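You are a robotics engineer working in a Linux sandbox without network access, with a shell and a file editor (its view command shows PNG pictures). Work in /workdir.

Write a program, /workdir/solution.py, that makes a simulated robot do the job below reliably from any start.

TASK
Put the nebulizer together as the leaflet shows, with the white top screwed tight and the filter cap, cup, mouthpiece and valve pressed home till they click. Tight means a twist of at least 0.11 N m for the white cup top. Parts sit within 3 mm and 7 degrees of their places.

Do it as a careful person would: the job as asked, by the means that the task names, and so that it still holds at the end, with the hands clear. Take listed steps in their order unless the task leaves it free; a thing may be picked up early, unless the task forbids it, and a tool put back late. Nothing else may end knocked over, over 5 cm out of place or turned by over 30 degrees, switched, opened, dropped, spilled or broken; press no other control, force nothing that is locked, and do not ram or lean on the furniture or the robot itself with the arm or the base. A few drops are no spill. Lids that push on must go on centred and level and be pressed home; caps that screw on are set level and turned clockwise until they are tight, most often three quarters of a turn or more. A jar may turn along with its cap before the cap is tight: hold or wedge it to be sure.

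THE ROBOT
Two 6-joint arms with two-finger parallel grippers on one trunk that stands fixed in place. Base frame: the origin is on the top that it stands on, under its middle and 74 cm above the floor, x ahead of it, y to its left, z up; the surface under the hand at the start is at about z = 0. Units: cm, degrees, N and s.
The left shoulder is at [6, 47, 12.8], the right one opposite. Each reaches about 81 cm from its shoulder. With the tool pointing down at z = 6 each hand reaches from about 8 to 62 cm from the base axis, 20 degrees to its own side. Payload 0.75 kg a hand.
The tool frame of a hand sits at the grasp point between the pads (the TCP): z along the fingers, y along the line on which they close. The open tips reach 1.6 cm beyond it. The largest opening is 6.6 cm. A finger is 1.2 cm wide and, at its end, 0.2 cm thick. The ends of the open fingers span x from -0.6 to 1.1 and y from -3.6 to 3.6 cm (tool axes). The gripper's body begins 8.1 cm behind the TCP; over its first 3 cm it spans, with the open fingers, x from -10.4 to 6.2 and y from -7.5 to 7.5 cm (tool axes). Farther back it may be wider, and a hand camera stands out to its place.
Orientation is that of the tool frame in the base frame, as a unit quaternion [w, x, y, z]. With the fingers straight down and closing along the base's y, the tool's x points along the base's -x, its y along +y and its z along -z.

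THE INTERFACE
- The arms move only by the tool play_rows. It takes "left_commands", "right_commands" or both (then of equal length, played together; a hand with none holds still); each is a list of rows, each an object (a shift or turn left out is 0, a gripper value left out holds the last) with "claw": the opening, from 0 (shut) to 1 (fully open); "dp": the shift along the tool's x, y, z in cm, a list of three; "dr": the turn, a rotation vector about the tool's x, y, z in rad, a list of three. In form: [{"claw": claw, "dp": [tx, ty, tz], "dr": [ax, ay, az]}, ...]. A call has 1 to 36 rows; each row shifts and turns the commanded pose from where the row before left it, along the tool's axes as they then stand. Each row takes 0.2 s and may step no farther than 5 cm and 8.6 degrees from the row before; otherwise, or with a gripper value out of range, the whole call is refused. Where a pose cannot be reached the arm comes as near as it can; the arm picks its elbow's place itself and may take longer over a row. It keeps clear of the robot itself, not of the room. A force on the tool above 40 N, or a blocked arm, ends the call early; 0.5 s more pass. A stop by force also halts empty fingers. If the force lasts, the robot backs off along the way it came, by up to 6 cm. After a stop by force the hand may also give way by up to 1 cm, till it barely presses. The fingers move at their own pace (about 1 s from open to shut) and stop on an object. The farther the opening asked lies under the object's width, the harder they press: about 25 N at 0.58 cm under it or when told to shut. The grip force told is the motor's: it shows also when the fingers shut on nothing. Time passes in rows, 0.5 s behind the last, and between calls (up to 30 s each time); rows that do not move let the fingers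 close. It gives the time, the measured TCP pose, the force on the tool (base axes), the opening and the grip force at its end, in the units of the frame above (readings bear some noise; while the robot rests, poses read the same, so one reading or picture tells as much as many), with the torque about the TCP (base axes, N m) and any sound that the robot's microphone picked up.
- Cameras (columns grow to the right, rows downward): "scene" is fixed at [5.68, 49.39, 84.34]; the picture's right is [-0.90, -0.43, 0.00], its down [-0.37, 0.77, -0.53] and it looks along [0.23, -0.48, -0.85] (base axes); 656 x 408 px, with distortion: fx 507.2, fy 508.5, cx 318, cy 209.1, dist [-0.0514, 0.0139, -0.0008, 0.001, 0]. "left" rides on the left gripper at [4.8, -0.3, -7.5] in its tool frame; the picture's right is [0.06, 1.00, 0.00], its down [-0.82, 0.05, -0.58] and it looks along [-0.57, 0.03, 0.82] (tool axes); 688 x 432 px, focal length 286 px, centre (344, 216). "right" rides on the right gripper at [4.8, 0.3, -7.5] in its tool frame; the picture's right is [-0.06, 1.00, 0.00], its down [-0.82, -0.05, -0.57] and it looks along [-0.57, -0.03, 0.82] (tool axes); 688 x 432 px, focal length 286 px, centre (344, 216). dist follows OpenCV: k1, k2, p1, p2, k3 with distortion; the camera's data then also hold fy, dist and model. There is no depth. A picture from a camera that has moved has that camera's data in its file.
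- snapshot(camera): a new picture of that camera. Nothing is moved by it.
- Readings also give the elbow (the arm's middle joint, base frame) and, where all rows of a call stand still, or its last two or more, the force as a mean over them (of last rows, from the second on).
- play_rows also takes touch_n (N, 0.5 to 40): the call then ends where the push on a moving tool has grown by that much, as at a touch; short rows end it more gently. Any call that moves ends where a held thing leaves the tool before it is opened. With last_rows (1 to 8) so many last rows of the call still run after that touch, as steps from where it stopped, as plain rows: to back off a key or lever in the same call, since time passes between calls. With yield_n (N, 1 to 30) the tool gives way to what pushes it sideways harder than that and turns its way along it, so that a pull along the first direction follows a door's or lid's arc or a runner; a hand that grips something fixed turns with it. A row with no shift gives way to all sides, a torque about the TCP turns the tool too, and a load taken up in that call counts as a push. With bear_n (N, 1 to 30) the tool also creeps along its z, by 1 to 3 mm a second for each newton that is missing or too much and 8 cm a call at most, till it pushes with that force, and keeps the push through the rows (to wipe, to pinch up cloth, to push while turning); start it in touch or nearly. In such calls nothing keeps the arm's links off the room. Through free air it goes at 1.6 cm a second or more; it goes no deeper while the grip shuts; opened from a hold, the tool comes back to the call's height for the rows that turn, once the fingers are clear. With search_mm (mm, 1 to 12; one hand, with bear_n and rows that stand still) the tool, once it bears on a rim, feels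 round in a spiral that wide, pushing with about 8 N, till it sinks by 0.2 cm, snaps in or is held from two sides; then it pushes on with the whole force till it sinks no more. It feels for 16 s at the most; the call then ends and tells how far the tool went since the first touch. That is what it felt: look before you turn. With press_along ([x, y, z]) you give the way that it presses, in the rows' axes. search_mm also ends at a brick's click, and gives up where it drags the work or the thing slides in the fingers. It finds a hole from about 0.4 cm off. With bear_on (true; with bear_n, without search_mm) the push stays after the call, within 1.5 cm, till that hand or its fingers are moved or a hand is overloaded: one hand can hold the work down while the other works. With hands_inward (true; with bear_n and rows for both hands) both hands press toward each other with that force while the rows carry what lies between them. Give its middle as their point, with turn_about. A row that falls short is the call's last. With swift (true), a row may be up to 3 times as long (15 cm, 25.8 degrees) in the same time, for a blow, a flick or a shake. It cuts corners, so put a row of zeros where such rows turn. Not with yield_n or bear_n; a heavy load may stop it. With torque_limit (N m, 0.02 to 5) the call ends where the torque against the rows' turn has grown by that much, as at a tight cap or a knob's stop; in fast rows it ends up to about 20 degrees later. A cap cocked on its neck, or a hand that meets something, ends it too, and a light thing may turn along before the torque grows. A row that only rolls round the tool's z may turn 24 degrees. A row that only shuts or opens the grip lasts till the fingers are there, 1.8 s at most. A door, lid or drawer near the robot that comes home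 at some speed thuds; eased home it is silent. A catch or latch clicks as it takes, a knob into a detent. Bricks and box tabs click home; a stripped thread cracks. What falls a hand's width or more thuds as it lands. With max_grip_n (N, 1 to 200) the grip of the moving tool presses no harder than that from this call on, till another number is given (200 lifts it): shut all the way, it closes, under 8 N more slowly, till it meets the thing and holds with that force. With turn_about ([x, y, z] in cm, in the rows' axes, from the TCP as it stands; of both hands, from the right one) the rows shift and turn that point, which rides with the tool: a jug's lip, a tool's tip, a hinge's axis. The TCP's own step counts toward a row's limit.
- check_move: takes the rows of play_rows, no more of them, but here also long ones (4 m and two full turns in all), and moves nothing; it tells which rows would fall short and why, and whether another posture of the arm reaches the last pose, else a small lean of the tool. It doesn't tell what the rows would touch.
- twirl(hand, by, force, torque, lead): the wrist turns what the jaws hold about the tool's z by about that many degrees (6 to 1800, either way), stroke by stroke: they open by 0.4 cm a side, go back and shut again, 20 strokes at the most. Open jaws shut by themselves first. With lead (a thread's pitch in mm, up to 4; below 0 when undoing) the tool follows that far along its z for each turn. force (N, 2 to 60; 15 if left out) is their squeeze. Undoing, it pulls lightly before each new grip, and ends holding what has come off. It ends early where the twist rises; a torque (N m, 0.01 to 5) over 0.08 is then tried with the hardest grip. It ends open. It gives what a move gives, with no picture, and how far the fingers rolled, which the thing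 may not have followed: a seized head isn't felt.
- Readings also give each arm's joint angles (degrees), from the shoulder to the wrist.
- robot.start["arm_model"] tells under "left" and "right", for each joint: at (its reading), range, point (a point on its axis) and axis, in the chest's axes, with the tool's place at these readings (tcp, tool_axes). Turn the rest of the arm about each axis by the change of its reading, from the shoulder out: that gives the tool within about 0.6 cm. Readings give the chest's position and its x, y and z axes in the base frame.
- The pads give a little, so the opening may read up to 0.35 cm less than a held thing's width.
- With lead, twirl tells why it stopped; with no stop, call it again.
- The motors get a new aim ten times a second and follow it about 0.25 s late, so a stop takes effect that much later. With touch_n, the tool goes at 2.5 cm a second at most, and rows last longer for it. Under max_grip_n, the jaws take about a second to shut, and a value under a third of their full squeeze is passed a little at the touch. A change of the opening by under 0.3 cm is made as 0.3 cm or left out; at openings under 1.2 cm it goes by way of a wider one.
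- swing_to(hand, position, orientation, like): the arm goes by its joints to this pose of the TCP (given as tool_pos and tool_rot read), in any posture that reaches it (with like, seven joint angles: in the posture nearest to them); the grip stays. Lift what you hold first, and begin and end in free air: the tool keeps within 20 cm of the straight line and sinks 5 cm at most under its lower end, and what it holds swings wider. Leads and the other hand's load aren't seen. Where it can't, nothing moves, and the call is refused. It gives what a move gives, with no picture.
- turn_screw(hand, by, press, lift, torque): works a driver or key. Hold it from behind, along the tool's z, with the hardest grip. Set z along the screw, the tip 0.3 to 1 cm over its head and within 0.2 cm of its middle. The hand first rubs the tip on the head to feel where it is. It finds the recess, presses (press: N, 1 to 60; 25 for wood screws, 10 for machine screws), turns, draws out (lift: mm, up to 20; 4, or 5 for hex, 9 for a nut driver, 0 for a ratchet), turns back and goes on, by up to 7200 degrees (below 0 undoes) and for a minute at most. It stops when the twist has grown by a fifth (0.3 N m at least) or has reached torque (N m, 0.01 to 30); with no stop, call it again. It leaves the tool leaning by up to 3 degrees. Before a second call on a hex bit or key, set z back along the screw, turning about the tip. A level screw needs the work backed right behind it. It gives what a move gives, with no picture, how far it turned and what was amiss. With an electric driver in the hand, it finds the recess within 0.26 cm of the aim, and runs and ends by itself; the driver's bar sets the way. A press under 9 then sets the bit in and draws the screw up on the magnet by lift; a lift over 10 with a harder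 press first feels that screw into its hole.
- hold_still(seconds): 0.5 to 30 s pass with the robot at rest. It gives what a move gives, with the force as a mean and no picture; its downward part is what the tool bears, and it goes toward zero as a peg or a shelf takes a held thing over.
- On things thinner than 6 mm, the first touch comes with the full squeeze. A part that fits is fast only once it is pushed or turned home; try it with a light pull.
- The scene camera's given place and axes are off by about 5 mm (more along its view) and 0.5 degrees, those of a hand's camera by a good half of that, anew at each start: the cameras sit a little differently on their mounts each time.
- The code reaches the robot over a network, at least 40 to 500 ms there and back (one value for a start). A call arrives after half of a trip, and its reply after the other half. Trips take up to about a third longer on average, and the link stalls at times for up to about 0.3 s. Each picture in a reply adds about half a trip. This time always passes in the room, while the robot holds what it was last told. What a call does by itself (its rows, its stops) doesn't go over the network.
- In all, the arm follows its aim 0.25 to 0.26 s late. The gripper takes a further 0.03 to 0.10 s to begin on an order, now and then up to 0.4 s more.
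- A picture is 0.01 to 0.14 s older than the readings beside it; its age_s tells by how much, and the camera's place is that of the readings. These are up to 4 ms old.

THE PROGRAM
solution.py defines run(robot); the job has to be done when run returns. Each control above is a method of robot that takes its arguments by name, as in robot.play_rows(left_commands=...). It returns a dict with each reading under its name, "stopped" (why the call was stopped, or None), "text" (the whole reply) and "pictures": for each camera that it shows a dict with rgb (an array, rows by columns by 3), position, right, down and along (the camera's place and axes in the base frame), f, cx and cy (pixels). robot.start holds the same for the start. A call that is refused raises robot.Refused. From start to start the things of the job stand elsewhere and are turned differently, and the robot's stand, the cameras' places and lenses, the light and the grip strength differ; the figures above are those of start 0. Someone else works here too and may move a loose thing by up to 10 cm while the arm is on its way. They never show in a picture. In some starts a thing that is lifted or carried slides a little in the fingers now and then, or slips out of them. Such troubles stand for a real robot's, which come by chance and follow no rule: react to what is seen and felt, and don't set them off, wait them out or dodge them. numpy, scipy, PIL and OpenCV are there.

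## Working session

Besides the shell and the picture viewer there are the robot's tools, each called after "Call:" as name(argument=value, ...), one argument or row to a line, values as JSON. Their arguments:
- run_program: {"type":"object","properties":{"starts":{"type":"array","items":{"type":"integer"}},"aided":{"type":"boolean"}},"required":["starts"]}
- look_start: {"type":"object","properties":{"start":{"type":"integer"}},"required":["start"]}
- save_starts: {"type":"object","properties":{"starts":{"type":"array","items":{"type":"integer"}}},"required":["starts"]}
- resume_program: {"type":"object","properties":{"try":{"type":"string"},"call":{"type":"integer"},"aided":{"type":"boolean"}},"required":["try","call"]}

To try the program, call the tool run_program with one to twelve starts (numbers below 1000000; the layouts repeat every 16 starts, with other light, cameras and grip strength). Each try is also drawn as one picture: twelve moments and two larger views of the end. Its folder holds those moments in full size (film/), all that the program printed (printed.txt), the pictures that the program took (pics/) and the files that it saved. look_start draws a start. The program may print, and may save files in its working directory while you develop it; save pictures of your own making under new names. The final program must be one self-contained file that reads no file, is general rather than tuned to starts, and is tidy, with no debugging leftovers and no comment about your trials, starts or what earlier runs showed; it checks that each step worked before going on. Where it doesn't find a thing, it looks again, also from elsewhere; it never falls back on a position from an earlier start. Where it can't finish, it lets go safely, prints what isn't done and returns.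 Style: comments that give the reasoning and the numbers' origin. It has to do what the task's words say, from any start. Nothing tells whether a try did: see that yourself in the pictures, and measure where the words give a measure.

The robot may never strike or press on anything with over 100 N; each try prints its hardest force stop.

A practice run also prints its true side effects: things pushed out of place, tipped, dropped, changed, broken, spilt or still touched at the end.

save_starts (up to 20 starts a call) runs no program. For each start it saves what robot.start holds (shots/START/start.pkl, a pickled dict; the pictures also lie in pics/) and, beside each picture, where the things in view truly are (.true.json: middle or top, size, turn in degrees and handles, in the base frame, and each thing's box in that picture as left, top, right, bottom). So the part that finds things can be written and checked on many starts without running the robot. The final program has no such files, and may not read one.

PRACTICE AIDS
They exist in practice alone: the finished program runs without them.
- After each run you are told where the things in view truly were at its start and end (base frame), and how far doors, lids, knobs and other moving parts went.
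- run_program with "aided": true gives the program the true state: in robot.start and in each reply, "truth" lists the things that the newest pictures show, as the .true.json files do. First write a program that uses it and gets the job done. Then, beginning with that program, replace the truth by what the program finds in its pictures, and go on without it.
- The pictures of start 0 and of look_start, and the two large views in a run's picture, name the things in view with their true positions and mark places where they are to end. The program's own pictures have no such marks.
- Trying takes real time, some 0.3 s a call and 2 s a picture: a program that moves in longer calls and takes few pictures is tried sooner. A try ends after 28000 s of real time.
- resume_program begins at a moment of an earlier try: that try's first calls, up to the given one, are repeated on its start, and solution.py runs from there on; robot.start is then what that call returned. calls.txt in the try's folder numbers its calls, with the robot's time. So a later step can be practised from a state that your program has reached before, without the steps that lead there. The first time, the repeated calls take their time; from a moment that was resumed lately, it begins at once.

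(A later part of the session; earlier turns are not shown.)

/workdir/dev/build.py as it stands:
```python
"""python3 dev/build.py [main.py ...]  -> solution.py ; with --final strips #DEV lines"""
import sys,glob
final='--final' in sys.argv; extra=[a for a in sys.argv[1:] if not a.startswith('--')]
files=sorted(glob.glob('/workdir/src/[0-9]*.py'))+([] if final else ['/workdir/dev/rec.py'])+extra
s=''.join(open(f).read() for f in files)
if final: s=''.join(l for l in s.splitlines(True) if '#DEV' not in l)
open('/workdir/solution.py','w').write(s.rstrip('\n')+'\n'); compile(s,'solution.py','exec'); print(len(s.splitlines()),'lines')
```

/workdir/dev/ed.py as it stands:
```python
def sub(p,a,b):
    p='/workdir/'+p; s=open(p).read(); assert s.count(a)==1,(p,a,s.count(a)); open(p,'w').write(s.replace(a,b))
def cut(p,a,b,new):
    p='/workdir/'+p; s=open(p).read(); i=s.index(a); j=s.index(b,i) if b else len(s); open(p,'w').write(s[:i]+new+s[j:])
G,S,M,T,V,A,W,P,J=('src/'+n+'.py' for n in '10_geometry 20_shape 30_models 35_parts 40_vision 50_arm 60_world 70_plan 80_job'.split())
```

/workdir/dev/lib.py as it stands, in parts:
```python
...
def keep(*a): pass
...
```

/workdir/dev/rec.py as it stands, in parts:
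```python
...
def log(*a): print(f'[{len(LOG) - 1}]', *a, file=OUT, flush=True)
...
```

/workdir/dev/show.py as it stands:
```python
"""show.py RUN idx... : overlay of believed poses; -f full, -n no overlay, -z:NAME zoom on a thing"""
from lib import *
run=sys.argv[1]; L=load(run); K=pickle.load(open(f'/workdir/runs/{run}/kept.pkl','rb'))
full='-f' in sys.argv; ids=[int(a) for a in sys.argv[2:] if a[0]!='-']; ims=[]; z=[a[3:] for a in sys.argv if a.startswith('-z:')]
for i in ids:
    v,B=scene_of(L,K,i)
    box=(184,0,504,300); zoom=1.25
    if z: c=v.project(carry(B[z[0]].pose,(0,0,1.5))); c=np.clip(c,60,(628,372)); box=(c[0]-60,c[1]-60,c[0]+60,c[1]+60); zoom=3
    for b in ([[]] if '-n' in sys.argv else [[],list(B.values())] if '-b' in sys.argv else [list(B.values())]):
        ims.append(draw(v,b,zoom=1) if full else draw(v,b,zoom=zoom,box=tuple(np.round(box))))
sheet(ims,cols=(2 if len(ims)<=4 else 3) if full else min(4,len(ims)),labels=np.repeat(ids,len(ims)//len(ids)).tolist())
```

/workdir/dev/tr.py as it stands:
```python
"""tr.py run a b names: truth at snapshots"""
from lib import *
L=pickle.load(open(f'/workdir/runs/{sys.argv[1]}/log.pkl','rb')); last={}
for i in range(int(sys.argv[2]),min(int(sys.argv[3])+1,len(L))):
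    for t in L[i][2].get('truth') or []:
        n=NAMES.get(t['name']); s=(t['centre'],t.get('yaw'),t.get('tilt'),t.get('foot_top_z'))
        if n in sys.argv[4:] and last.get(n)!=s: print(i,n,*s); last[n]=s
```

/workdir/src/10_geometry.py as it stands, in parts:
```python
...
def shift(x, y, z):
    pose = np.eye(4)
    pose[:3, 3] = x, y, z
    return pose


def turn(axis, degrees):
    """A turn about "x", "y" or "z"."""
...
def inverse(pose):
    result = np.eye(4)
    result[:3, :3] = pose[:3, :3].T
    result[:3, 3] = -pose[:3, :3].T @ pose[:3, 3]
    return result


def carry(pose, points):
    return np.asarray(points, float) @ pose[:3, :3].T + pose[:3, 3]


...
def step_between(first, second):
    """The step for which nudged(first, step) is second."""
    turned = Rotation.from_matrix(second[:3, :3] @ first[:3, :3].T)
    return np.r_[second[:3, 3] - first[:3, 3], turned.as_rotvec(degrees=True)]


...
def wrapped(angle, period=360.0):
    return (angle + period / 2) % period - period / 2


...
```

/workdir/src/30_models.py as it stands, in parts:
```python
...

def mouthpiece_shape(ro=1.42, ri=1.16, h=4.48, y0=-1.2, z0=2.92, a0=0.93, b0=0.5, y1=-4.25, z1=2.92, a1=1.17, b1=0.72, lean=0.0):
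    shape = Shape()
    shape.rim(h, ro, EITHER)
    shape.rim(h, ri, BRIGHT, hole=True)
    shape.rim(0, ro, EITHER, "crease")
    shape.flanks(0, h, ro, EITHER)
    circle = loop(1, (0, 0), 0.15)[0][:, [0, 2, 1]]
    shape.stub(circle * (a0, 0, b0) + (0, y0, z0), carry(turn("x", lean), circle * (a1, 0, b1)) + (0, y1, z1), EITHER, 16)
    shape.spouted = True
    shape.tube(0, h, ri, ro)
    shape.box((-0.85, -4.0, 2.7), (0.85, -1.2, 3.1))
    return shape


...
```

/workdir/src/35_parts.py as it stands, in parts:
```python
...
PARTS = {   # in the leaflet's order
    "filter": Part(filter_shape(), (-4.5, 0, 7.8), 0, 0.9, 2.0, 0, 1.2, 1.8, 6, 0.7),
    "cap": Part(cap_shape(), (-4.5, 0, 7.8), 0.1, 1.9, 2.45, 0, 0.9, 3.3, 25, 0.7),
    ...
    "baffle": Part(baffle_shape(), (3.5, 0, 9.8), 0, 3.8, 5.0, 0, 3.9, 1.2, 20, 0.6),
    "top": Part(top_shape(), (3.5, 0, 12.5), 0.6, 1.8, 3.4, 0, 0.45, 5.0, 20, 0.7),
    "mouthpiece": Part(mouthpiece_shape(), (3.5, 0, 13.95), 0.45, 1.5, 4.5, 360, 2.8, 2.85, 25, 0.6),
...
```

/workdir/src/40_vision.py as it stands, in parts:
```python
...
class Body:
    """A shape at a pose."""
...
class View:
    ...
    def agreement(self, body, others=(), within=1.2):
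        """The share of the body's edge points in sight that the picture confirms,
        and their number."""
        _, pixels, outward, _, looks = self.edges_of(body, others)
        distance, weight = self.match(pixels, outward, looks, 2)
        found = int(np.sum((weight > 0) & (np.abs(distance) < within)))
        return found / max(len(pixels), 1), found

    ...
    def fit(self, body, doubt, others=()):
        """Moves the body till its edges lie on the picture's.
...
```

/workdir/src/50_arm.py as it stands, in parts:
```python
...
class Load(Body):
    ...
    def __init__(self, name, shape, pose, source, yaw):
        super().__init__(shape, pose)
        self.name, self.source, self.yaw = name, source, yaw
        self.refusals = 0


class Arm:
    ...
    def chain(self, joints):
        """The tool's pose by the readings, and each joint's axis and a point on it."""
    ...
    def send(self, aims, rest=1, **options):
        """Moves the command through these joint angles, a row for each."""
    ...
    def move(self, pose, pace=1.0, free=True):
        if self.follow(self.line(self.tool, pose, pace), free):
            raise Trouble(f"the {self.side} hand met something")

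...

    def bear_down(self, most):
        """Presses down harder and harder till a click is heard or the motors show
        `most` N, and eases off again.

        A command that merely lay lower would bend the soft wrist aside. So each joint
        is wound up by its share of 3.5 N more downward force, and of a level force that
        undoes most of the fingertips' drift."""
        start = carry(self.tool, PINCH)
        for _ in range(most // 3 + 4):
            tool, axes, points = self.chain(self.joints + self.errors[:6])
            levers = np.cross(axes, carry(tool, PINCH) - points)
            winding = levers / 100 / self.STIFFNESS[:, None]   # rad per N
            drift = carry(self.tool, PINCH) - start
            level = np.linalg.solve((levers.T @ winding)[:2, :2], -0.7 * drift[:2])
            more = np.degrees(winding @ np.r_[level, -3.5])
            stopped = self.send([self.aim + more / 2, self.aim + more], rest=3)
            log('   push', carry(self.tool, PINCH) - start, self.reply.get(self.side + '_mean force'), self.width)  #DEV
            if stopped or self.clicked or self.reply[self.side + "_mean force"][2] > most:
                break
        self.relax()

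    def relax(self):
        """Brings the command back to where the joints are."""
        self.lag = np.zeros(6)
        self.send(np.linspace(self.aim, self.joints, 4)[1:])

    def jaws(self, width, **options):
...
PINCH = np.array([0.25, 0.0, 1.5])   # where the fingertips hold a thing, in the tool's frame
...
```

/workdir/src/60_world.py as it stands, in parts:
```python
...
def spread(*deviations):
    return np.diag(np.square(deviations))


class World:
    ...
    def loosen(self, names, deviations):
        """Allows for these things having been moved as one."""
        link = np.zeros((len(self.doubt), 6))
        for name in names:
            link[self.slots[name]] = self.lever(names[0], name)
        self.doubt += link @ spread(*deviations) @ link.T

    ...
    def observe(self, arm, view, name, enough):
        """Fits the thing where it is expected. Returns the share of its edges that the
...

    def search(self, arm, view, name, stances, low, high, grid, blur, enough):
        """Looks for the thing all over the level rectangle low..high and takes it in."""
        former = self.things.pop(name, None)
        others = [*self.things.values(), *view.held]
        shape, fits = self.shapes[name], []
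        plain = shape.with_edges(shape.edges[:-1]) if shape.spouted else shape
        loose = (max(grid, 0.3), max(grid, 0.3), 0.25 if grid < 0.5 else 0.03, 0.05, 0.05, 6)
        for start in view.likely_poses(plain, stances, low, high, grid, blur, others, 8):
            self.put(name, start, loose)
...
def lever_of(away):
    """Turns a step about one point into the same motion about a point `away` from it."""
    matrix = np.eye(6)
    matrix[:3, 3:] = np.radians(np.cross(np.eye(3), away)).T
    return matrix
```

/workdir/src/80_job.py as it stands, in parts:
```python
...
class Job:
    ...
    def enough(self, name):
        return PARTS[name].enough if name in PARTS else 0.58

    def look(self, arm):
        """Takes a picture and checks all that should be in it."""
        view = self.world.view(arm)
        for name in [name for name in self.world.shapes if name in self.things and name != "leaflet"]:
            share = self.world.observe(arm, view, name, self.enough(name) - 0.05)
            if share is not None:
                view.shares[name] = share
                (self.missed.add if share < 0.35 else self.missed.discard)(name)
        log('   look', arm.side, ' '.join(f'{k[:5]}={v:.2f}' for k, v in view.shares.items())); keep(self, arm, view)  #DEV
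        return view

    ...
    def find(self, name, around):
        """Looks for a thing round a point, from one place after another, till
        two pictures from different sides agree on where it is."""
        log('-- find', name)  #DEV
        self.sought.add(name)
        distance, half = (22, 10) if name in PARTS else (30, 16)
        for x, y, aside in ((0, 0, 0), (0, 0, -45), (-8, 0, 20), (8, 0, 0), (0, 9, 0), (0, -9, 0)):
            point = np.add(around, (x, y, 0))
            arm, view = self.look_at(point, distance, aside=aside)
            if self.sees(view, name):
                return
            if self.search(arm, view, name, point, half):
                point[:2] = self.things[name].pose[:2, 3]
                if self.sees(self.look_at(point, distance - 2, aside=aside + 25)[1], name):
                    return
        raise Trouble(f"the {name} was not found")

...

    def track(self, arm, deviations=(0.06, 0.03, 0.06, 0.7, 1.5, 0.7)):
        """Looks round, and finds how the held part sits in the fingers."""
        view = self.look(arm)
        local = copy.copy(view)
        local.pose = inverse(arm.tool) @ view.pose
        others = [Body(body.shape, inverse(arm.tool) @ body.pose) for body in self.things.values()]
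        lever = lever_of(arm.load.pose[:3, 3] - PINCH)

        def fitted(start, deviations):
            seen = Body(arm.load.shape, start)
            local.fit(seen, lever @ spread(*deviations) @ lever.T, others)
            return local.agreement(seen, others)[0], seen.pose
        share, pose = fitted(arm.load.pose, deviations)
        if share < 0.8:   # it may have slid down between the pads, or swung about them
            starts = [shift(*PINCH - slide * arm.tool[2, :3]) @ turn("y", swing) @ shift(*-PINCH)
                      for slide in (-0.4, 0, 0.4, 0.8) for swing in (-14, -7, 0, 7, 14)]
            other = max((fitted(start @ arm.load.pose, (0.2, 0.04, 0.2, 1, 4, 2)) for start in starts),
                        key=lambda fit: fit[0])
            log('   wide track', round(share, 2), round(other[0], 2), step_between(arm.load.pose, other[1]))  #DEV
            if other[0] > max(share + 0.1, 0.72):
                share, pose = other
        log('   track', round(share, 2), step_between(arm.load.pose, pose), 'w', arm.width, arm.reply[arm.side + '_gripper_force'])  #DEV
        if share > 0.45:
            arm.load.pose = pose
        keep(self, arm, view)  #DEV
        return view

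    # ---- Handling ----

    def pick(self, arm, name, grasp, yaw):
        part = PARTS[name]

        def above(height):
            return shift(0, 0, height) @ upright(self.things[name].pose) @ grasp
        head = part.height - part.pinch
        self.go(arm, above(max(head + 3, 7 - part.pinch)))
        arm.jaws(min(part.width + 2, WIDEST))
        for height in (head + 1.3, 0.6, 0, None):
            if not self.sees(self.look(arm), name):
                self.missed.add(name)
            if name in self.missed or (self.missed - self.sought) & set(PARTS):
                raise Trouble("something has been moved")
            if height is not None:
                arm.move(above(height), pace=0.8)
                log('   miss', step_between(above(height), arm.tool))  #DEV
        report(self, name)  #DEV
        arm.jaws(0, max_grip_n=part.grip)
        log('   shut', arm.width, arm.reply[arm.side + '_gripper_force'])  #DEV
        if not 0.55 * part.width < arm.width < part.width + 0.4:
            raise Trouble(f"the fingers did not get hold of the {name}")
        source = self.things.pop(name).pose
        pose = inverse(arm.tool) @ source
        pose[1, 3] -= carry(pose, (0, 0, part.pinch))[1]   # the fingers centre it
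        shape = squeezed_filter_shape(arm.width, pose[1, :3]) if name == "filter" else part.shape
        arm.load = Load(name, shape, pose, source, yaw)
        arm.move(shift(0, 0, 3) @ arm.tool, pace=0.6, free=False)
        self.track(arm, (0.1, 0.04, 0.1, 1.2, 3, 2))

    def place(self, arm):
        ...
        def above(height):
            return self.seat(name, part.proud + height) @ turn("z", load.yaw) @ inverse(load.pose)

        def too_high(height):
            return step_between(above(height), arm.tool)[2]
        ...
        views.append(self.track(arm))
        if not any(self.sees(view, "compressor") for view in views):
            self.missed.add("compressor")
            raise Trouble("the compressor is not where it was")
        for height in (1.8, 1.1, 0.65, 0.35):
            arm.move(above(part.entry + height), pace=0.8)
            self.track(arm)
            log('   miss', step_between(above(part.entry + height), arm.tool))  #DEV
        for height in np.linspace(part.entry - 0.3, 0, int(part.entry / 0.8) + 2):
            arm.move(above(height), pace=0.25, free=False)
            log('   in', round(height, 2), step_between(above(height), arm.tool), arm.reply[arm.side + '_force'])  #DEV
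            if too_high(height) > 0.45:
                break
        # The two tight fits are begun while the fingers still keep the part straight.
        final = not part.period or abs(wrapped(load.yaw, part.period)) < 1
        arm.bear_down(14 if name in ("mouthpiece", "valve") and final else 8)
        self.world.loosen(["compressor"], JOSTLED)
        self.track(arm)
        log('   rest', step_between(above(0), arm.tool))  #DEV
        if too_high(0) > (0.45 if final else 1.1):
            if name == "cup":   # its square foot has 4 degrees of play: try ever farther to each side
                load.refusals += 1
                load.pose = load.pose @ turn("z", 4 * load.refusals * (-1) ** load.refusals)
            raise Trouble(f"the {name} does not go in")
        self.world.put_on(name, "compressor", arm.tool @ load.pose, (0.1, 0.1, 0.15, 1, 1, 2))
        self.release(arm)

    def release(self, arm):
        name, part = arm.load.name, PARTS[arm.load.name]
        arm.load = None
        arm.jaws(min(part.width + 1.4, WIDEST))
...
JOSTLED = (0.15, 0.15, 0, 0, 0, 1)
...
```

```bash
cd /workdir && cat > /tmp/e.py <<'EOF'
import sys; sys.path.insert(0,'/workdir/dev')
from ed import *
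sub(M,'ri=1.16, h=4.48, y0=-1.2, z0=2.92, a0=0.93, b0=0.5, y1=-4.25, z1=2.92, a1=1.17, b1=0.72','ri=1.215, h=4.5, y0=-1.2, z0=2.92, a0=0.93, b0=0.59, y1=-4.22, z1=2.92, a1=1.17, b1=0.69')
sub(T,'2.0, 0, 1.2, 1.8','2.0, 0, 1.3, 1.8'); sub(T,'3.4, 0, 0.45,','3.4, 0, 0.6,')
cut(A,'    def bear_down','    def relax','''    def bear_down(self, most):
        """Presses down harder and harder, till a click is heard or the force is `most` N,
        and eases off again.

        A command that merely lay lower would bend the soft wrist aside. So each joint
        is wound up by its share of a downward force, and of a level force that undoes
        most of the fingertips' drift. The winding also tells the force more steadily
        than the motors do."""
        start = carry(self.tool, PINCH)
        for _ in range(most // 3 + 8):
            tool, axes, points = self.chain(self.joints + self.errors[:6])
            levers = np.cross(axes, carry(tool, PINCH) - points)
            winding = levers / 100 / self.STIFFNESS[:, None]   # rad per N
            give = levers.T @ winding                          # cm per N
            force = -np.linalg.solve(give, np.radians(self.aim - self.joints - self.lag) @ levers)[2]
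            drift = (carry(self.tool, PINCH) - start)[:2]
            log('   push', carry(self.tool, PINCH) - start, round(force, 1), self.reply.get(self.side + '_mean force'), self.width)  #DEV
            if self.clicked or force > most or self.reply[self.side + "_force"][2] > 35:
                break
            down = 3.5 * max(1 - drift @ drift / 0.25 ** 2, 0)
            more = np.degrees(winding @ np.r_[np.linalg.solve(give[:2, :2], -0.8 * drift), -down])
            if self.send([self.aim + more / 2, self.aim + more], rest=2):
                break
        self.relax()

''')
sub(A,'        self.refusals = 0\n','        self.settled = pose   # where it lay after it last slid\n        self.refusals = 0\n')
cut(J,'    def track(','    # ---- Handling','''    def track(self, arm):
        """Looks round, and finds how the held part sits in the fingers."""
        view, load = self.look(arm), arm.load
        local = copy.copy(view)
        local.pose = inverse(arm.tool) @ view.pose
        others = [Body(body.shape, inverse(arm.tool) @ body.pose) for body in self.things.values()]

        def fitted(slide, swing):
            seen = Body(load.shape, shift(*PINCH - slide * arm.tool[2, :3]) @ turn("y", swing)
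                        @ shift(*-PINCH) @ load.settled)
            lever = lever_of(seen.pose[:3, 3] - PINCH)
            local.fit(seen, lever @ spread(0.06, 0.03, 0.08, 0.7, 1.5, 0.7) @ lever.T, others)
            return local.agreement(seen, others, 1.0)[0], seen.pose
        share, pose = fitted(0, 0)
        # It may have slid down between the pads, or even have swung about them. The bolder
        # the guess, the better it must fit.
        for swings, gain in (([0], 0.1), ([-12, -8, -4, 4, 8, 12], 0.15)):
            if share < 0.92 - gain:
                other = max((fitted(slide, swing) for slide in np.arange(-0.6, 1.7, 0.2)
                             for swing in swings), key=lambda fit: fit[0])
                log('   wide track', len(swings), round(share, 2), round(other[0], 2), step_between(load.pose, other[1]))  #DEV
                if other[0] > max(share + gain, 0.7):
                    share, pose = other
                    load.settled = pose
            if load.name == "filter":   # too little of it shows to tell a swing
                break
        log('   track', round(share, 2), step_between(load.pose, pose), 'w', arm.width, arm.reply[arm.side + '_gripper_force'])  #DEV
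        if share > 0.45:
            load.pose = pose
        keep(self, arm, view)  #DEV
        return view

''')
sub(J,'''        self.track(arm, (0.1, 0.04, 0.1, 1.2, 3, 2))''','''        for other in self.things:
            self.world.loosen([other], JOSTLED)
        self.track(arm)
        arm.load.settled = arm.load.pose''')
cut(J,'        for height in np.linspace(part.entry - 0.3','            if name == "cup":   # its','''        final = not part.period or abs(wrapped(load.yaw, part.period)) < 1
        rest = 0 if final else 0.6   # a mouthpiece that is yet to be turned is set on loosely
        for height in np.linspace(part.entry, rest, int(part.entry / 0.7) + 2)[1:]:
            arm.move(above(height), pace=0.25, free=False)
            log('   in', round(height, 2), step_between(above(height), arm.tool), arm.reply[arm.side + '_force'])  #DEV
            if too_high(height) > 0.8:
                break
        if final:   # the two tight fits are begun while the fingers keep the part straight
            arm.bear_down(12 if name in ("mouthpiece", "valve") else 7)
        else:
            arm.relax()
        self.world.loosen(["compressor"], JOSTLED)
        self.track(arm)
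        log('   rest', step_between(above(0), arm.tool))  #DEV
        if too_high(rest) > 0.5:
''')
sub(J,'''            share = self.world.observe(arm, view, name, self.enough(name) - 0.05)
''','''            share = self.world.check(arm, view, name, self.enough(name) - 0.05)
''')
sub(W,'    def search(self','''    def check(self, arm, view, name, enough):
        """Like observe, but allows for a nudge if that makes for a clearly good fit."""
        share = self.observe(arm, view, name, enough)
        if share is not None and share < enough:
            doubt = self.doubt.copy()
            self.loosen([name], (0.4, 0.4, 0.05, 0.3, 0.3, 3))
            again = self.observe(arm, view, name, enough + 0.2) or 0
            log('   nudged?', name, round(share, 2), round(again, 2))  #DEV
            if again >= enough + 0.2:
                return again
            self.doubt = doubt
        return share

    def search(self''')
sub(J,'''        self.sought.add(name)
''','''        self.sought.add(name)
        if name in self.things:
            self.world.loosen([name], (0.3, 0.3, 0, 0, 0, 2))
''')
EOF
python3 /tmp/e.py; python3 dev/build.py
```

```text
1584 lines
```

Call:
run_program(
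  starts=[11,1,0,2,7],
  aided=true,
)

```text
start 11: the program ran to its end; ended at 775 s after 493 calls; force stops 0; side effects: none; picture: runs/011_start11/film.png
truly, at the start (base frame, cm): nebulizer compressor middle [27.5, 3.4, 4.6], turned -18.0 degrees; air filter middle [23.4, 32.2, 1.4], turned -101.0 degrees; green baffle middle [22.0, -18.3, 2.9], turned -82.0 degrees; blue filter cap middle [22.1, 25.3, 1.6], turned -101.0 degrees; nebulizer cup middle [29.6, 27.4, 3.3], turned -101.0 degrees; white cup top middle [29.5, -17.5, 2.1], turned -82.0 degrees; clear mouthpiece middle [29.6, -25.3, 2.7], turned -82.0 degrees; orange valve middle [22.4, -25.8, 1.3], turned -82.0 degrees; gray peg tray middle [26.5, -21.7, 1.0], turned -82.0 degrees; nebulizer leaflet middle [53.2, -3.7, 13.3], turned -89.0 degrees; small gray tray middle [26.2, 28.1, 0.6], turned -101.0 degrees
truly, at the end (base frame, cm): nebulizer compressor middle [27.7, 3.6, 4.6], turned -17.0 degrees; green baffle middle [31.0, 2.5, 12.3], turned -52.0 degrees; blue filter cap middle [23.4, 5.0, 9.0], turned -179.0 degrees; nebulizer cup middle [31.0, 2.6, 10.7], turned -109.0 degrees; white cup top middle [31.0, 2.6, 14.2], turned -120.0 degrees; clear mouthpiece middle [30.7, 1.2, 16.1], turned -16.0 degrees; orange valve middle [31.0, 2.6, 18.8], turned -39.0 degrees; blue pajama top middle [28.7, 56.9, 3.0], its own corners (two of the hem, then the upper outer ends) [[31.2, 57.9, 1.2], [28.9, 58.7, 0.1], [22.5, 65.5, 0.1], [31.7, 47.0, 1.6]], the middle of its top edge [23.7, 54.9, 0.2], 22% lying open; small gray tray middle [26.2, 28.1, 0.6], turned -101.0 degrees; gray peg tray middle [26.5, -21.8, 1.0], turned -82.0 degrees
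done

start 1: the program ran to its end; ended at 829 s after 518 calls; force stops 2, the hardest at 40 N; side effects: none; picture: runs/011_start1/film.png
truly, at the start (base frame, cm): nebulizer compressor middle [32.7, 7.8, 4.6], turned 77.0 degrees; air filter middle [28.2, 34.0, 1.4], turned -93.0 degrees; green baffle middle [33.4, -13.4, 2.9], turned -98.0 degrees; blue filter cap middle [27.9, 27.0, 1.6], turned -93.0 degrees; nebulizer cup middle [35.0, 30.1, 3.3], turned -93.0 degrees; white cup top middle [40.7, -14.8, 2.1], turned -98.0 degrees; clear mouthpiece middle [38.7, -22.3, 2.7], turned -98.0 degrees; orange valve middle [31.6, -20.7, 1.3], turned -98.0 degrees; gray peg tray middle [36.7, -18.0, 1.0], turned -98.0 degrees; small gray tray middle [31.5, 30.3, 0.6], turned -93.0 degrees; nebulizer leaflet middle [57.9, 17.6, 13.3], turned -94.0 degrees
truly, at the end (base frame, cm): nebulizer compressor middle [30.6, 9.1, 4.6], turned 55.0 degrees; green baffle middle [32.6, 11.9, 12.3], turned -63.0 degrees; blue filter cap middle [28.0, 5.4, 9.0], turned 162.0 degrees; nebulizer cup middle [32.7, 11.9, 10.7], turned -127.0 degrees; white cup top middle [32.7, 11.9, 14.2], turned -35.0 degrees; clear mouthpiece middle [33.8, 11.0, 17.1], turned 52.0 degrees; orange valve middle [31.6, -20.7, 1.3], turned -98.0 degrees; blue pajama top middle [33.7, 61.9, 3.0], its own corners (two of the hem, then the upper outer ends) [[36.2, 62.9, 1.2], [33.9, 63.7, 0.1], [27.5, 70.5, 0.1], [36.7, 52.0, 1.6]], the middle of its top edge [28.6, 59.9, 0.2], 22% lying open; small gray tray middle [31.5, 30.3, 0.6], turned -93.0 degrees; gray peg tray middle [36.7, -18.0, 1.0], turned -98.0 degrees
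mouthpiece TROUBLE the mouthpiece does not sit right
mouthpiece TROUBLE the mouthpiece is not home
mouthpiece TROUBLE the left arm met something on its way
mouthpiece TROUBLE the left arm met something on its way
mouthpiece TROUBLE the mouthpiece is not home
mouthpiece TROUBLE the mouthpiece is not home
mouthpiece TROUBLE the mouthpiece is not home

start 0: the program ran to its end; ended at 918 s after 474 calls; force stops 2, the hardest at 41 N; side effects: nb leaflet is still touched; picture: runs/011_start0/film.png
truly, at the start (base frame, cm): nebulizer compressor middle [30.8, 6.6, 4.6], turned -15.0 degrees; air filter middle [29.4, 35.2, 1.4], turned -66.0 degrees; green baffle middle [28.4, -11.4, 2.9], turned -86.0 degrees; blue filter cap middle [32.2, 28.8, 1.6], turned -66.0 degrees; nebulizer cup middle [37.2, 34.8, 3.3], turned -66.0 degrees; white cup top middle [35.9, -11.2, 2.1], turned -86.0 degrees; clear mouthpiece middle [35.5, -18.9, 2.7], turned -86.0 degrees; orange valve middle [28.2, -19.0, 1.3], turned -86.0 degrees; gray peg tray middle [32.7, -15.1, 1.0], turned -86.0 degrees; small gray tray middle [34.0, 33.4, 0.6], turned -66.0 degrees; nebulizer leaflet middle [60.1, 11.2, 13.3], turned -82.0 degrees
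truly, at the end (base frame, cm): nebulizer compressor middle [30.5, 5.6, 4.6], turned -24.0 degrees; green baffle middle [33.7, 4.2, 12.3], turned -80.0 degrees; blue filter cap middle [26.4, 7.4, 9.0], turned -100.0 degrees; nebulizer cup middle [33.7, 4.1, 10.7], turned -116.0 degrees; white cup top middle [33.7, 4.1, 14.2], turned -36.0 degrees; clear mouthpiece middle [33.3, 2.7, 16.6], turned -16.0 degrees; orange valve middle [28.1, -19.1, 1.3], turned -86.0 degrees; nebulizer leaflet middle [65.9, 10.9, 13.6], turned -90.0 degrees; gray peg tray middle [32.6, -15.3, 1.0], turned -86.0 degrees; small gray tray middle [34.0, 33.4, 0.6], turned -66.0 degrees
mouthpiece TROUBLE the mouthpiece did not click
mouthpiece TROUBLE something has been moved
mouthpiece TROUBLE the left arm met something on its way
.robot, n)(**kw); LOG.append((n, kw, r, s.tag))
           ~~~~~~~~~~~~^^
Refused: row 1 steps farther than a row can; nothing moved

start 2: the program ran to its end; ended at 838 s after 570 calls; force stops 0; side effects: none; picture: runs/011_start2/film.png
truly, at the start (base frame, cm): nebulizer compressor middle [36.2, -7.9, 4.6], turned 104.0 degrees; air filter middle [28.7, 18.7, 1.4], turned -96.0 degrees; green baffle middle [29.5, -26.5, 2.9], turned -91.0 degrees; blue filter cap middle [27.9, 11.7, 1.6], turned -96.0 degrees; nebulizer cup middle [35.3, 14.5, 3.3], turned -96.0 degrees; white cup top middle [37.0, -26.9, 2.1], turned -91.0 degrees; clear mouthpiece middle [36.0, -34.5, 2.7], turned -91.0 degrees; orange valve middle [28.7, -34.0, 1.3], turned -91.0 degrees; blue pajama top middle [33.7, 46.9, 3.0], its own corners (two of the hem, then the upper outer ends) [[36.2, 47.9, 1.2], [33.9, 48.7, 0.1], [27.5, 55.5, 0.1], [36.7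, 37.0, 1.6]], the middle of its top edge [28.7, 44.9, 0.2], 22% lying open; gray peg tray middle [33.4, -30.5, 1.0], turned -91.0 degrees; nebulizer leaflet middle [60.7, -9.9, 13.3], turned -92.0 degrees; small gray tray middle [31.8, 14.8, 0.6], turned -96.0 degrees
truly, at the end (base frame, cm): nebulizer compressor middle [35.6, -7.9, 4.6], turned 106.0 degrees; blue filter cap middle [36.8, -12.3, 9.0], turned -169.0 degrees; nebulizer cup middle [34.6, -4.6, 10.7], turned -76.0 degrees; white cup top middle [34.6, -4.6, 14.2], turned -179.0 degrees; clear mouthpiece middle [33.6, -5.6, 16.2], turned -45.0 degrees; orange valve middle [34.6, -4.6, 18.7], turned -35.0 degrees; blue pajama top middle [33.7, 46.9, 3.0], its own corners (two of the hem, then the upper outer ends) [[36.2, 47.9, 1.2], [33.9, 48.7, 0.1], [27.5, 55.5, 0.1], [36.7, 37.0, 1.6]], the middle of its top edge [28.7, 44.9, 0.2], 22% lying open; gray peg tray middle [33.3, -30.6, 1.0], turned -91.0 degrees; small gray tray middle [31.8, 14.8, 0.6], turned -96.0 degrees
filter TROUBLE the filter does not go in
filter TROUBLE the filter does not go in
cup TROUBLE the cup did not click
done

start 7: the program ran to its end; ended at 858 s after 445 calls; force stops 0; side effects: none; picture: runs/011_start7/film.png
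truly, at the start (base frame, cm): nebulizer compressor middle [22.3, 2.0, 4.6], turned 179.0 degrees; air filter middle [28.3, 30.4, 1.4], turned -109.0 degrees; green baffle middle [22.4, -17.3, 2.9], turned -67.0 degrees; blue filter cap middle [26.1, 23.7, 1.6], turned -109.0 degrees; nebulizer cup middle [33.8, 24.8, 3.3], turned -109.0 degrees; white cup top middle [29.5, -14.7, 2.1], turned -67.0 degrees; clear mouthpiece middle [31.6, -22.1, 2.7], turned -67.0 degrees; orange valve middle [24.7, -24.5, 1.3], turned -67.0 degrees; gray peg tray middle [27.7, -19.4, 1.0], turned -67.0 degrees; small gray tray middle [30.5, 25.9, 0.6], turned -109.0 degrees; nebulizer leaflet middle [56.7, -8.6, 13.3], turned -92.0 degrees
truly, at the end (base frame, cm): nebulizer compressor middle [21.9, 2.3, 4.6], turned 176.0 degrees; green baffle middle [18.4, 2.5, 12.3], turned -63.0 degrees; blue filter cap middle [26.4, 2.0, 9.0], turned -161.0 degrees; white cup top middle [18.4, 2.5, 14.2], turned -54.0 degrees; clear mouthpiece middle [30.4, -27.6, 1.9], turned -116.0 degrees; orange valve middle [24.3, -24.5, 1.3], turned -67.0 degrees; blue pajama top middle [28.7, 56.9, 3.0], its own corners (two of the hem, then the upper outer ends) [[31.2, 57.9, 1.2], [28.9, 58.7, 0.1], [22.5, 65.5, 0.1], [31.7, 47.0, 1.6]], the middle of its top edge [23.7, 54.9, 0.2], 22% lying open; small gray tray middle [30.5, 25.9, 0.6], turned -109.0 degrees; gray peg tray middle [27.6, -19.5, 1.0], turned -68.0 degrees
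mouthpiece TROUBLE the right arm met something on its way
mouthpiece TROUBLE something has been moved
mouthpiece TROUBLE something has been moved
mouthpiece TROUBLE something has been moved
mouthpiece TROUBLE something has been moved
mouthpiece TROUBLE something has been moved
mouthpiece TROUBLE something has been moved
```

```bash
cd /workdir && cat > dev/lg.sh <<'EOF'
#!/bin/bash
# lg.sh run from to [exclude-regex]
awk -F'[][]' -v a=$2 -v b=$3 '$2>=a && $2<=b' /workdir/runs/$1/log.txt | grep -Ev "${4:-   miss|   look|  turn|   track|wide|nudged}" | sed 's/ rel \[.*\] TRUE/ TRUE/; s/  */ /g' | cut -c1-230
EOF
chmod +x dev/lg.sh; grep -n "== fit mouthpiece [01]" runs/011_start{1,0,2,7}/log.txt; echo; dev/lg.sh 011_start7 365 420 "miss|turn|nudged"; python3 dev/tr.py 011_start7 380 420 mouthpiece
```

```text
runs/011_start1/log.txt:429:[370] == fit mouthpiece 0
runs/011_start1/log.txt:473:[406] == fit mouthpiece 1
runs/011_start0/log.txt:403:[358] == fit mouthpiece 0
runs/011_start0/log.txt:492:[431] == fit mouthpiece 1
runs/011_start2/log.txt:509:[448] == fit mouthpiece 0
runs/011_start7/log.txt:432:[362] == fit mouthpiece 0
runs/011_start7/log.txt:450:[380] == fit mouthpiece 1

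[366] look right right=1.00 mouth=0.81
[368] look right right=1.00 mouth=0.80
[370] look right right=1.00 mouth=0.92
[372] look right right=1.00 mouth=0.92
[372] EST mouthpiece [ 32.6 -21.71 0.37] yaw -67.3 tilt 0.0 TRUE [31.6, -22.1, 2.7] yaw -67.0 tilt 0 z [0.4, 4.9]
[373] shut 2.7 22.4
[375] look right right=1.00
[375] track 0.89 [ 0.02 0. -0.04 0.04 -0.03 -0.49] w 2.7 22.9
[376] # play_rows ['stopped in row 5 (right hand): the held thing left the tool; the commanded pose is now the measured one']
[376] TROUBLE the right arm met something on its way
[377] LOST mouthpiece [ 32.78 -21.49 15.51]
[378] look right right=0.91 valve=0.96
[380] == fit mouthpiece 1
[380] -- find mouthpiece
[383] look right right=0.92 mouth=0.22 valve=1.00
[383] search mouthpiece 0.61 [ 29.91 -27.96 0.3 ]
[385] look right left =1.00 right=0.96 mouth=0.31 valve=1.00
[387] look right right=1.00 mouth=0.44
[387] search mouthpiece 0.5 [ 29.91 -27.96 0.3 ]
[389] look right compr=0.97 left =0.96 right=0.99 mouth=0.55 valve=0.99
[389] off mouthpiece [-13.78 29.67 -13.77] 0.0 124.4
[389] plan 1.82 right 10
[392] look right right=0.95 mouth=0.35 valve=0.98
[392] TROUBLE something has been moved
[394] == fit mouthpiece 2
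[394] -- find mouthpiece
[397] look right right=0.98 mouth=0.34 valve=0.97
[397] search mouthpiece 0.43 [ 29.8 -28.04 0.3 ]
[399] look right right=0.99 mouth=0.56 valve=1.00
[399] off mouthpiece [-13.74 29.67 -13.79] 0.0 120.4
[399] plan 1.82 right 10
[402] look right right=0.96 mouth=0.35 valve=0.99
[402] TROUBLE something has been moved
[404] == fit mouthpiece 3
[404] -- find mouthpiece
[407] look right right=0.97 mouth=0.34 valve=0.98
[407] search mouthpiece 0.41 [ 30.97 -27.59 0.3 ]
[409] look right right=0.99 mouth=0.60 valve=1.00
[409] off mouthpiece [-13.77 29.68 -13.8 ] 0.0 120.3
[409] plan 1.82 right 10
[412] look right right=0.96 mouth=0.32 valve=0.98
[412] TROUBLE something has been moved
[414] == fit mouthpiece 4
[414] -- find mouthpiece
[417] look right right=0.98 mouth=0.34 valve=0.96
[417] search mouthpiece 0.39 [ 29.94 -28.05 0.3 ]
[419] look right right=0.99 mouth=0.61 valve=1.00
[419] off mouthpiece [-13.77 29.68 -13.83] 0.0 120.6
[419] plan 1.82 right 10
380 mouthpiece [30.4, -27.6, 1.9] -116.0 32 [-1.6, 5.5]
```

```bash
cd /workdir && python3 dev/tr.py 011_start7 373 380 mouthpiece;  python3 dev/show.py 011_start7 378 383 385 392 -f -n; dev/lg.sh 011_start1 394 520 "miss|turn|nudged|wide|look|push|track"; python3 dev/tr.py 011_start1 400 520 mouthpiece compressor | tail -22
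```

```text
373 mouthpiece [31.6, -22.1, 2.7] -67.0 0 [0.4, 4.9]
374 mouthpiece [31.5, -22.2, 5.2] -66.0 0 [2.9, 7.5]
376 mouthpiece [30.4, -27.5, 1.9] -116.0 32 [-1.6, 5.4]
377 mouthpiece [30.4, -27.6, 1.9] -116.0 32 [-1.6, 5.5]
[396] in 1.2 [-0.04 0.09 0.08 0.32 -0.01 0.11] [11.2, 20.1, 6.5]
[397] in 0.9 [-0. 0.08 0.36 0.53 -0.11 -0.22] [10.2, 18.3, 6.2]
[398] in 0.6 [ 0.01 0.11 0.17 0.91 -0.26 -0.19] [8.3, 17.3, 9.1]
[400] rest [ 0.06 0.17 0.87 -2.94 1.01 0.42]
[404] EST mouthpiece [33.72 11.22 15.2 ] yaw -14.8 tilt 3.2 TRUE [33.4, 10.1, 17.5] yaw -15.0 tilt 4 z [15.1, 20.0]
[404] off mouthpiece [ 0.08 -0. 1.23] 3.2 -89.0
[404] TROUBLE the mouthpiece does not sit right
[406] == fit mouthpiece 1
[406] off mouthpiece [ 0.08 -0. 1.23] 3.2 -89.0
[406] plan 0.71 left 0
[417] EST mouthpiece [33.7 11.18 15.23] yaw -15.0 tilt 3.4 TRUE [33.4, 10.1, 17.5] yaw -15.0 tilt 4 z [15.1, 20.0]
[418] shut 2.7 22.2
[433] in 1.0 [-0.01 -0.05 0.33 -0.21 -0.26 0.02] [2.4, -3.0, 5.9]
[434] in 0.5 [ 0.05 -0.03 0.34 -0.21 -0.26 -0.02] [2.6, -2.9, 8.0]
[435] in 0.0 [ 0.05 -0.05 0.35 -0.21 -0.14 -0.05] [5.3, -5.6, 10.6]
[441] rest [ 0.05 -0.02 -0.02 -0.11 0.78 -0.22]
[445] EST mouthpiece [33.65 11.17 14.42] yaw 73.3 tilt 1.0 TRUE [35.1, 11.0, 16.6] yaw 74.0 tilt 1 z [14.3, 18.9]
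[445] off mouthpiece [0.01 0.01 0.45] 1.0 -0.7
[445] press mouthpiece left 0
[455] on [ 0.01 0.01 0.01 -0.42 0.13 0.09]
[466] # play_rows ['heard: snap']
[470] EST mouthpiece [33.67 11.14 13.48] yaw 71.8 tilt 1.4 TRUE [35.1, 11.0, 16.2] yaw 74.0 tilt 0 z [14.0, 18.5]
[470] off mouthpiece [-0.02 -0.01 -0.5 ] 1.4 -2.3
[470] TROUBLE the mouthpiece is not home
[472] == fit mouthpiece 2
[472] off mouthpiece [-0.02 -0.01 -0.5 ] 1.4 -2.3
[472] plan 0.75 left 0
[481] EST mouthpiece [33.65 11.19 13.57] yaw 71.9 tilt 1.9 TRUE [35.1, 11.0, 16.2] yaw 74.0 tilt 0 z [14.0, 18.5]
[482] shut 2.7 22.5
[485] # play_rows ['stopped in row 6 (left hand): the force on the tool passed its limit at 40 N (the readings are from after the stop); the commanded pose is now the measured one']
[485] TROUBLE the left arm met something on its way
[486] == fit mouthpiece 3
[486] -- find compressor
[487] # play_rows ['stopped in row 8 (left hand): the force on the tool passed its limit at 40 N (the readings are from after the stop); the commanded pose is now the measured one']
[487] TROUBLE the left arm met something on its way
[488] == fit mouthpiece 4
[488] -- find compressor
[489] # play_rows ['heard: pop']
[503] in 1.0 [ 0.06 -0. 0.08 0.05 0.01 -0.08] [10.0, -13.4, 5.4]
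[504] in 0.5 [ 0.02 -0.01 0.37 -0.36 -0.29 -0.11] [10.4, -11.8, 8.0]
[505] in 0.0 [ 0.02 0. 0.45 -0.41 -0.41 0.36] [3.4, -1.6, 9.1]
[507] rest [ 0.03 -0.01 0.47 0.19 0.24 0.39]
[511] EST mouthpiece [32.64 11.71 14.85] yaw 51.4 tilt 0.6 TRUE [33.8, 11.0, 17.1] yaw 52.0 tilt 0 z [14.8, 19.3]
[511] off mouthpiece [-0.01 -0.01 0.86] 0.5 -3.2
[511] off mouthpiece [-0.01 -0.01 0.86] 0.5 -3.2
[511] TROUBLE the mouthpiece is not home
[513] == fit mouthpiece 5
[513] off mouthpiece [-0.01 -0.01 0.86] 0.5 -3.2
[513] off mouthpiece [-0.01 -0.01 0.86] 0.5 -3.2
[513] off mouthpiece [-0.01 -0.01 0.86] 0.5 -3.2
[513] TROUBLE the mouthpiece is not home
[515] == fit mouthpiece 6
[515] off mouthpiece [-0.01 -0.01 0.86] 0.5 -3.2
[515] off mouthpiece [-0.01 -0.01 0.86] 0.5 -3.2
[515] off mouthpiece [-0.01 -0.01 0.86] 0.5 -3.2
[515] TROUBLE the mouthpiece is not home
466 mouthpiece [35.1, 11.0, 16.2] 74.0 0 [14.0, 18.5]
483 compressor [32.4, 9.9, 5.8] 70.0 9 [-0.2, 11.8]
483 mouthpiece [34.8, 11.0, 17.8] 69.0 6 [15.3, 20.3]
484 mouthpiece [34.8, 11.0, 17.8] 69.0 6 [15.3, 20.4]
485 compressor [34.9, 11.3, 4.9] 71.0 3 [0.0, 9.8]
485 mouthpiece [37.3, 13.6, 16.8] 70.0 3 [14.4, 19.3]
486 mouthpiece [37.3, 13.6, 16.8] 70.0 3 [14.4, 19.2]
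487 compressor [30.6, 9.0, 4.6] 55.0 0 [0.0, 9.1]
487 mouthpiece [33.8, 11.0, 17.1] 56.0 2 [14.8, 19.5]
488 compressor [30.6, 9.1, 4.6] 55.0 0 [0.0, 9.1]
488 mouthpiece [33.9, 11.1, 17.2] 57.0 2 [14.8, 19.5]
489 mouthpiece [32.2, 10.9, 19.1] 51.0 5 [16.6, 21.6]
491 mouthpiece [37.5, 13.5, 20.7] 51.0 9 [18.0, 23.4]
493 mouthpiece [30.2, 8.5, 20.7] 51.0 8 [18.1, 23.4]
495 mouthpiece [33.7, 11.0, 19.9] 51.0 0 [17.7, 22.2]
496 mouthpiece [33.8, 11.0, 19.9] 51.0 0 [17.7, 22.2]
497 mouthpiece [33.9, 11.0, 19.2] 51.0 0 [17.0, 21.5]
499 mouthpiece [33.7, 10.9, 18.5] 51.0 1 [16.2, 20.8]
501 mouthpiece [33.9, 11.0, 18.3] 51.0 0 [16.1, 20.6]
503 mouthpiece [33.8, 11.0, 17.7] 51.0 0 [15.4, 20.0]
504 mouthpiece [33.8, 11.0, 17.5] 51.0 0 [15.2, 19.8]
505 mouthpiece [33.8, 11.0, 17.1] 52.0 0 [14.8, 19.3]
```

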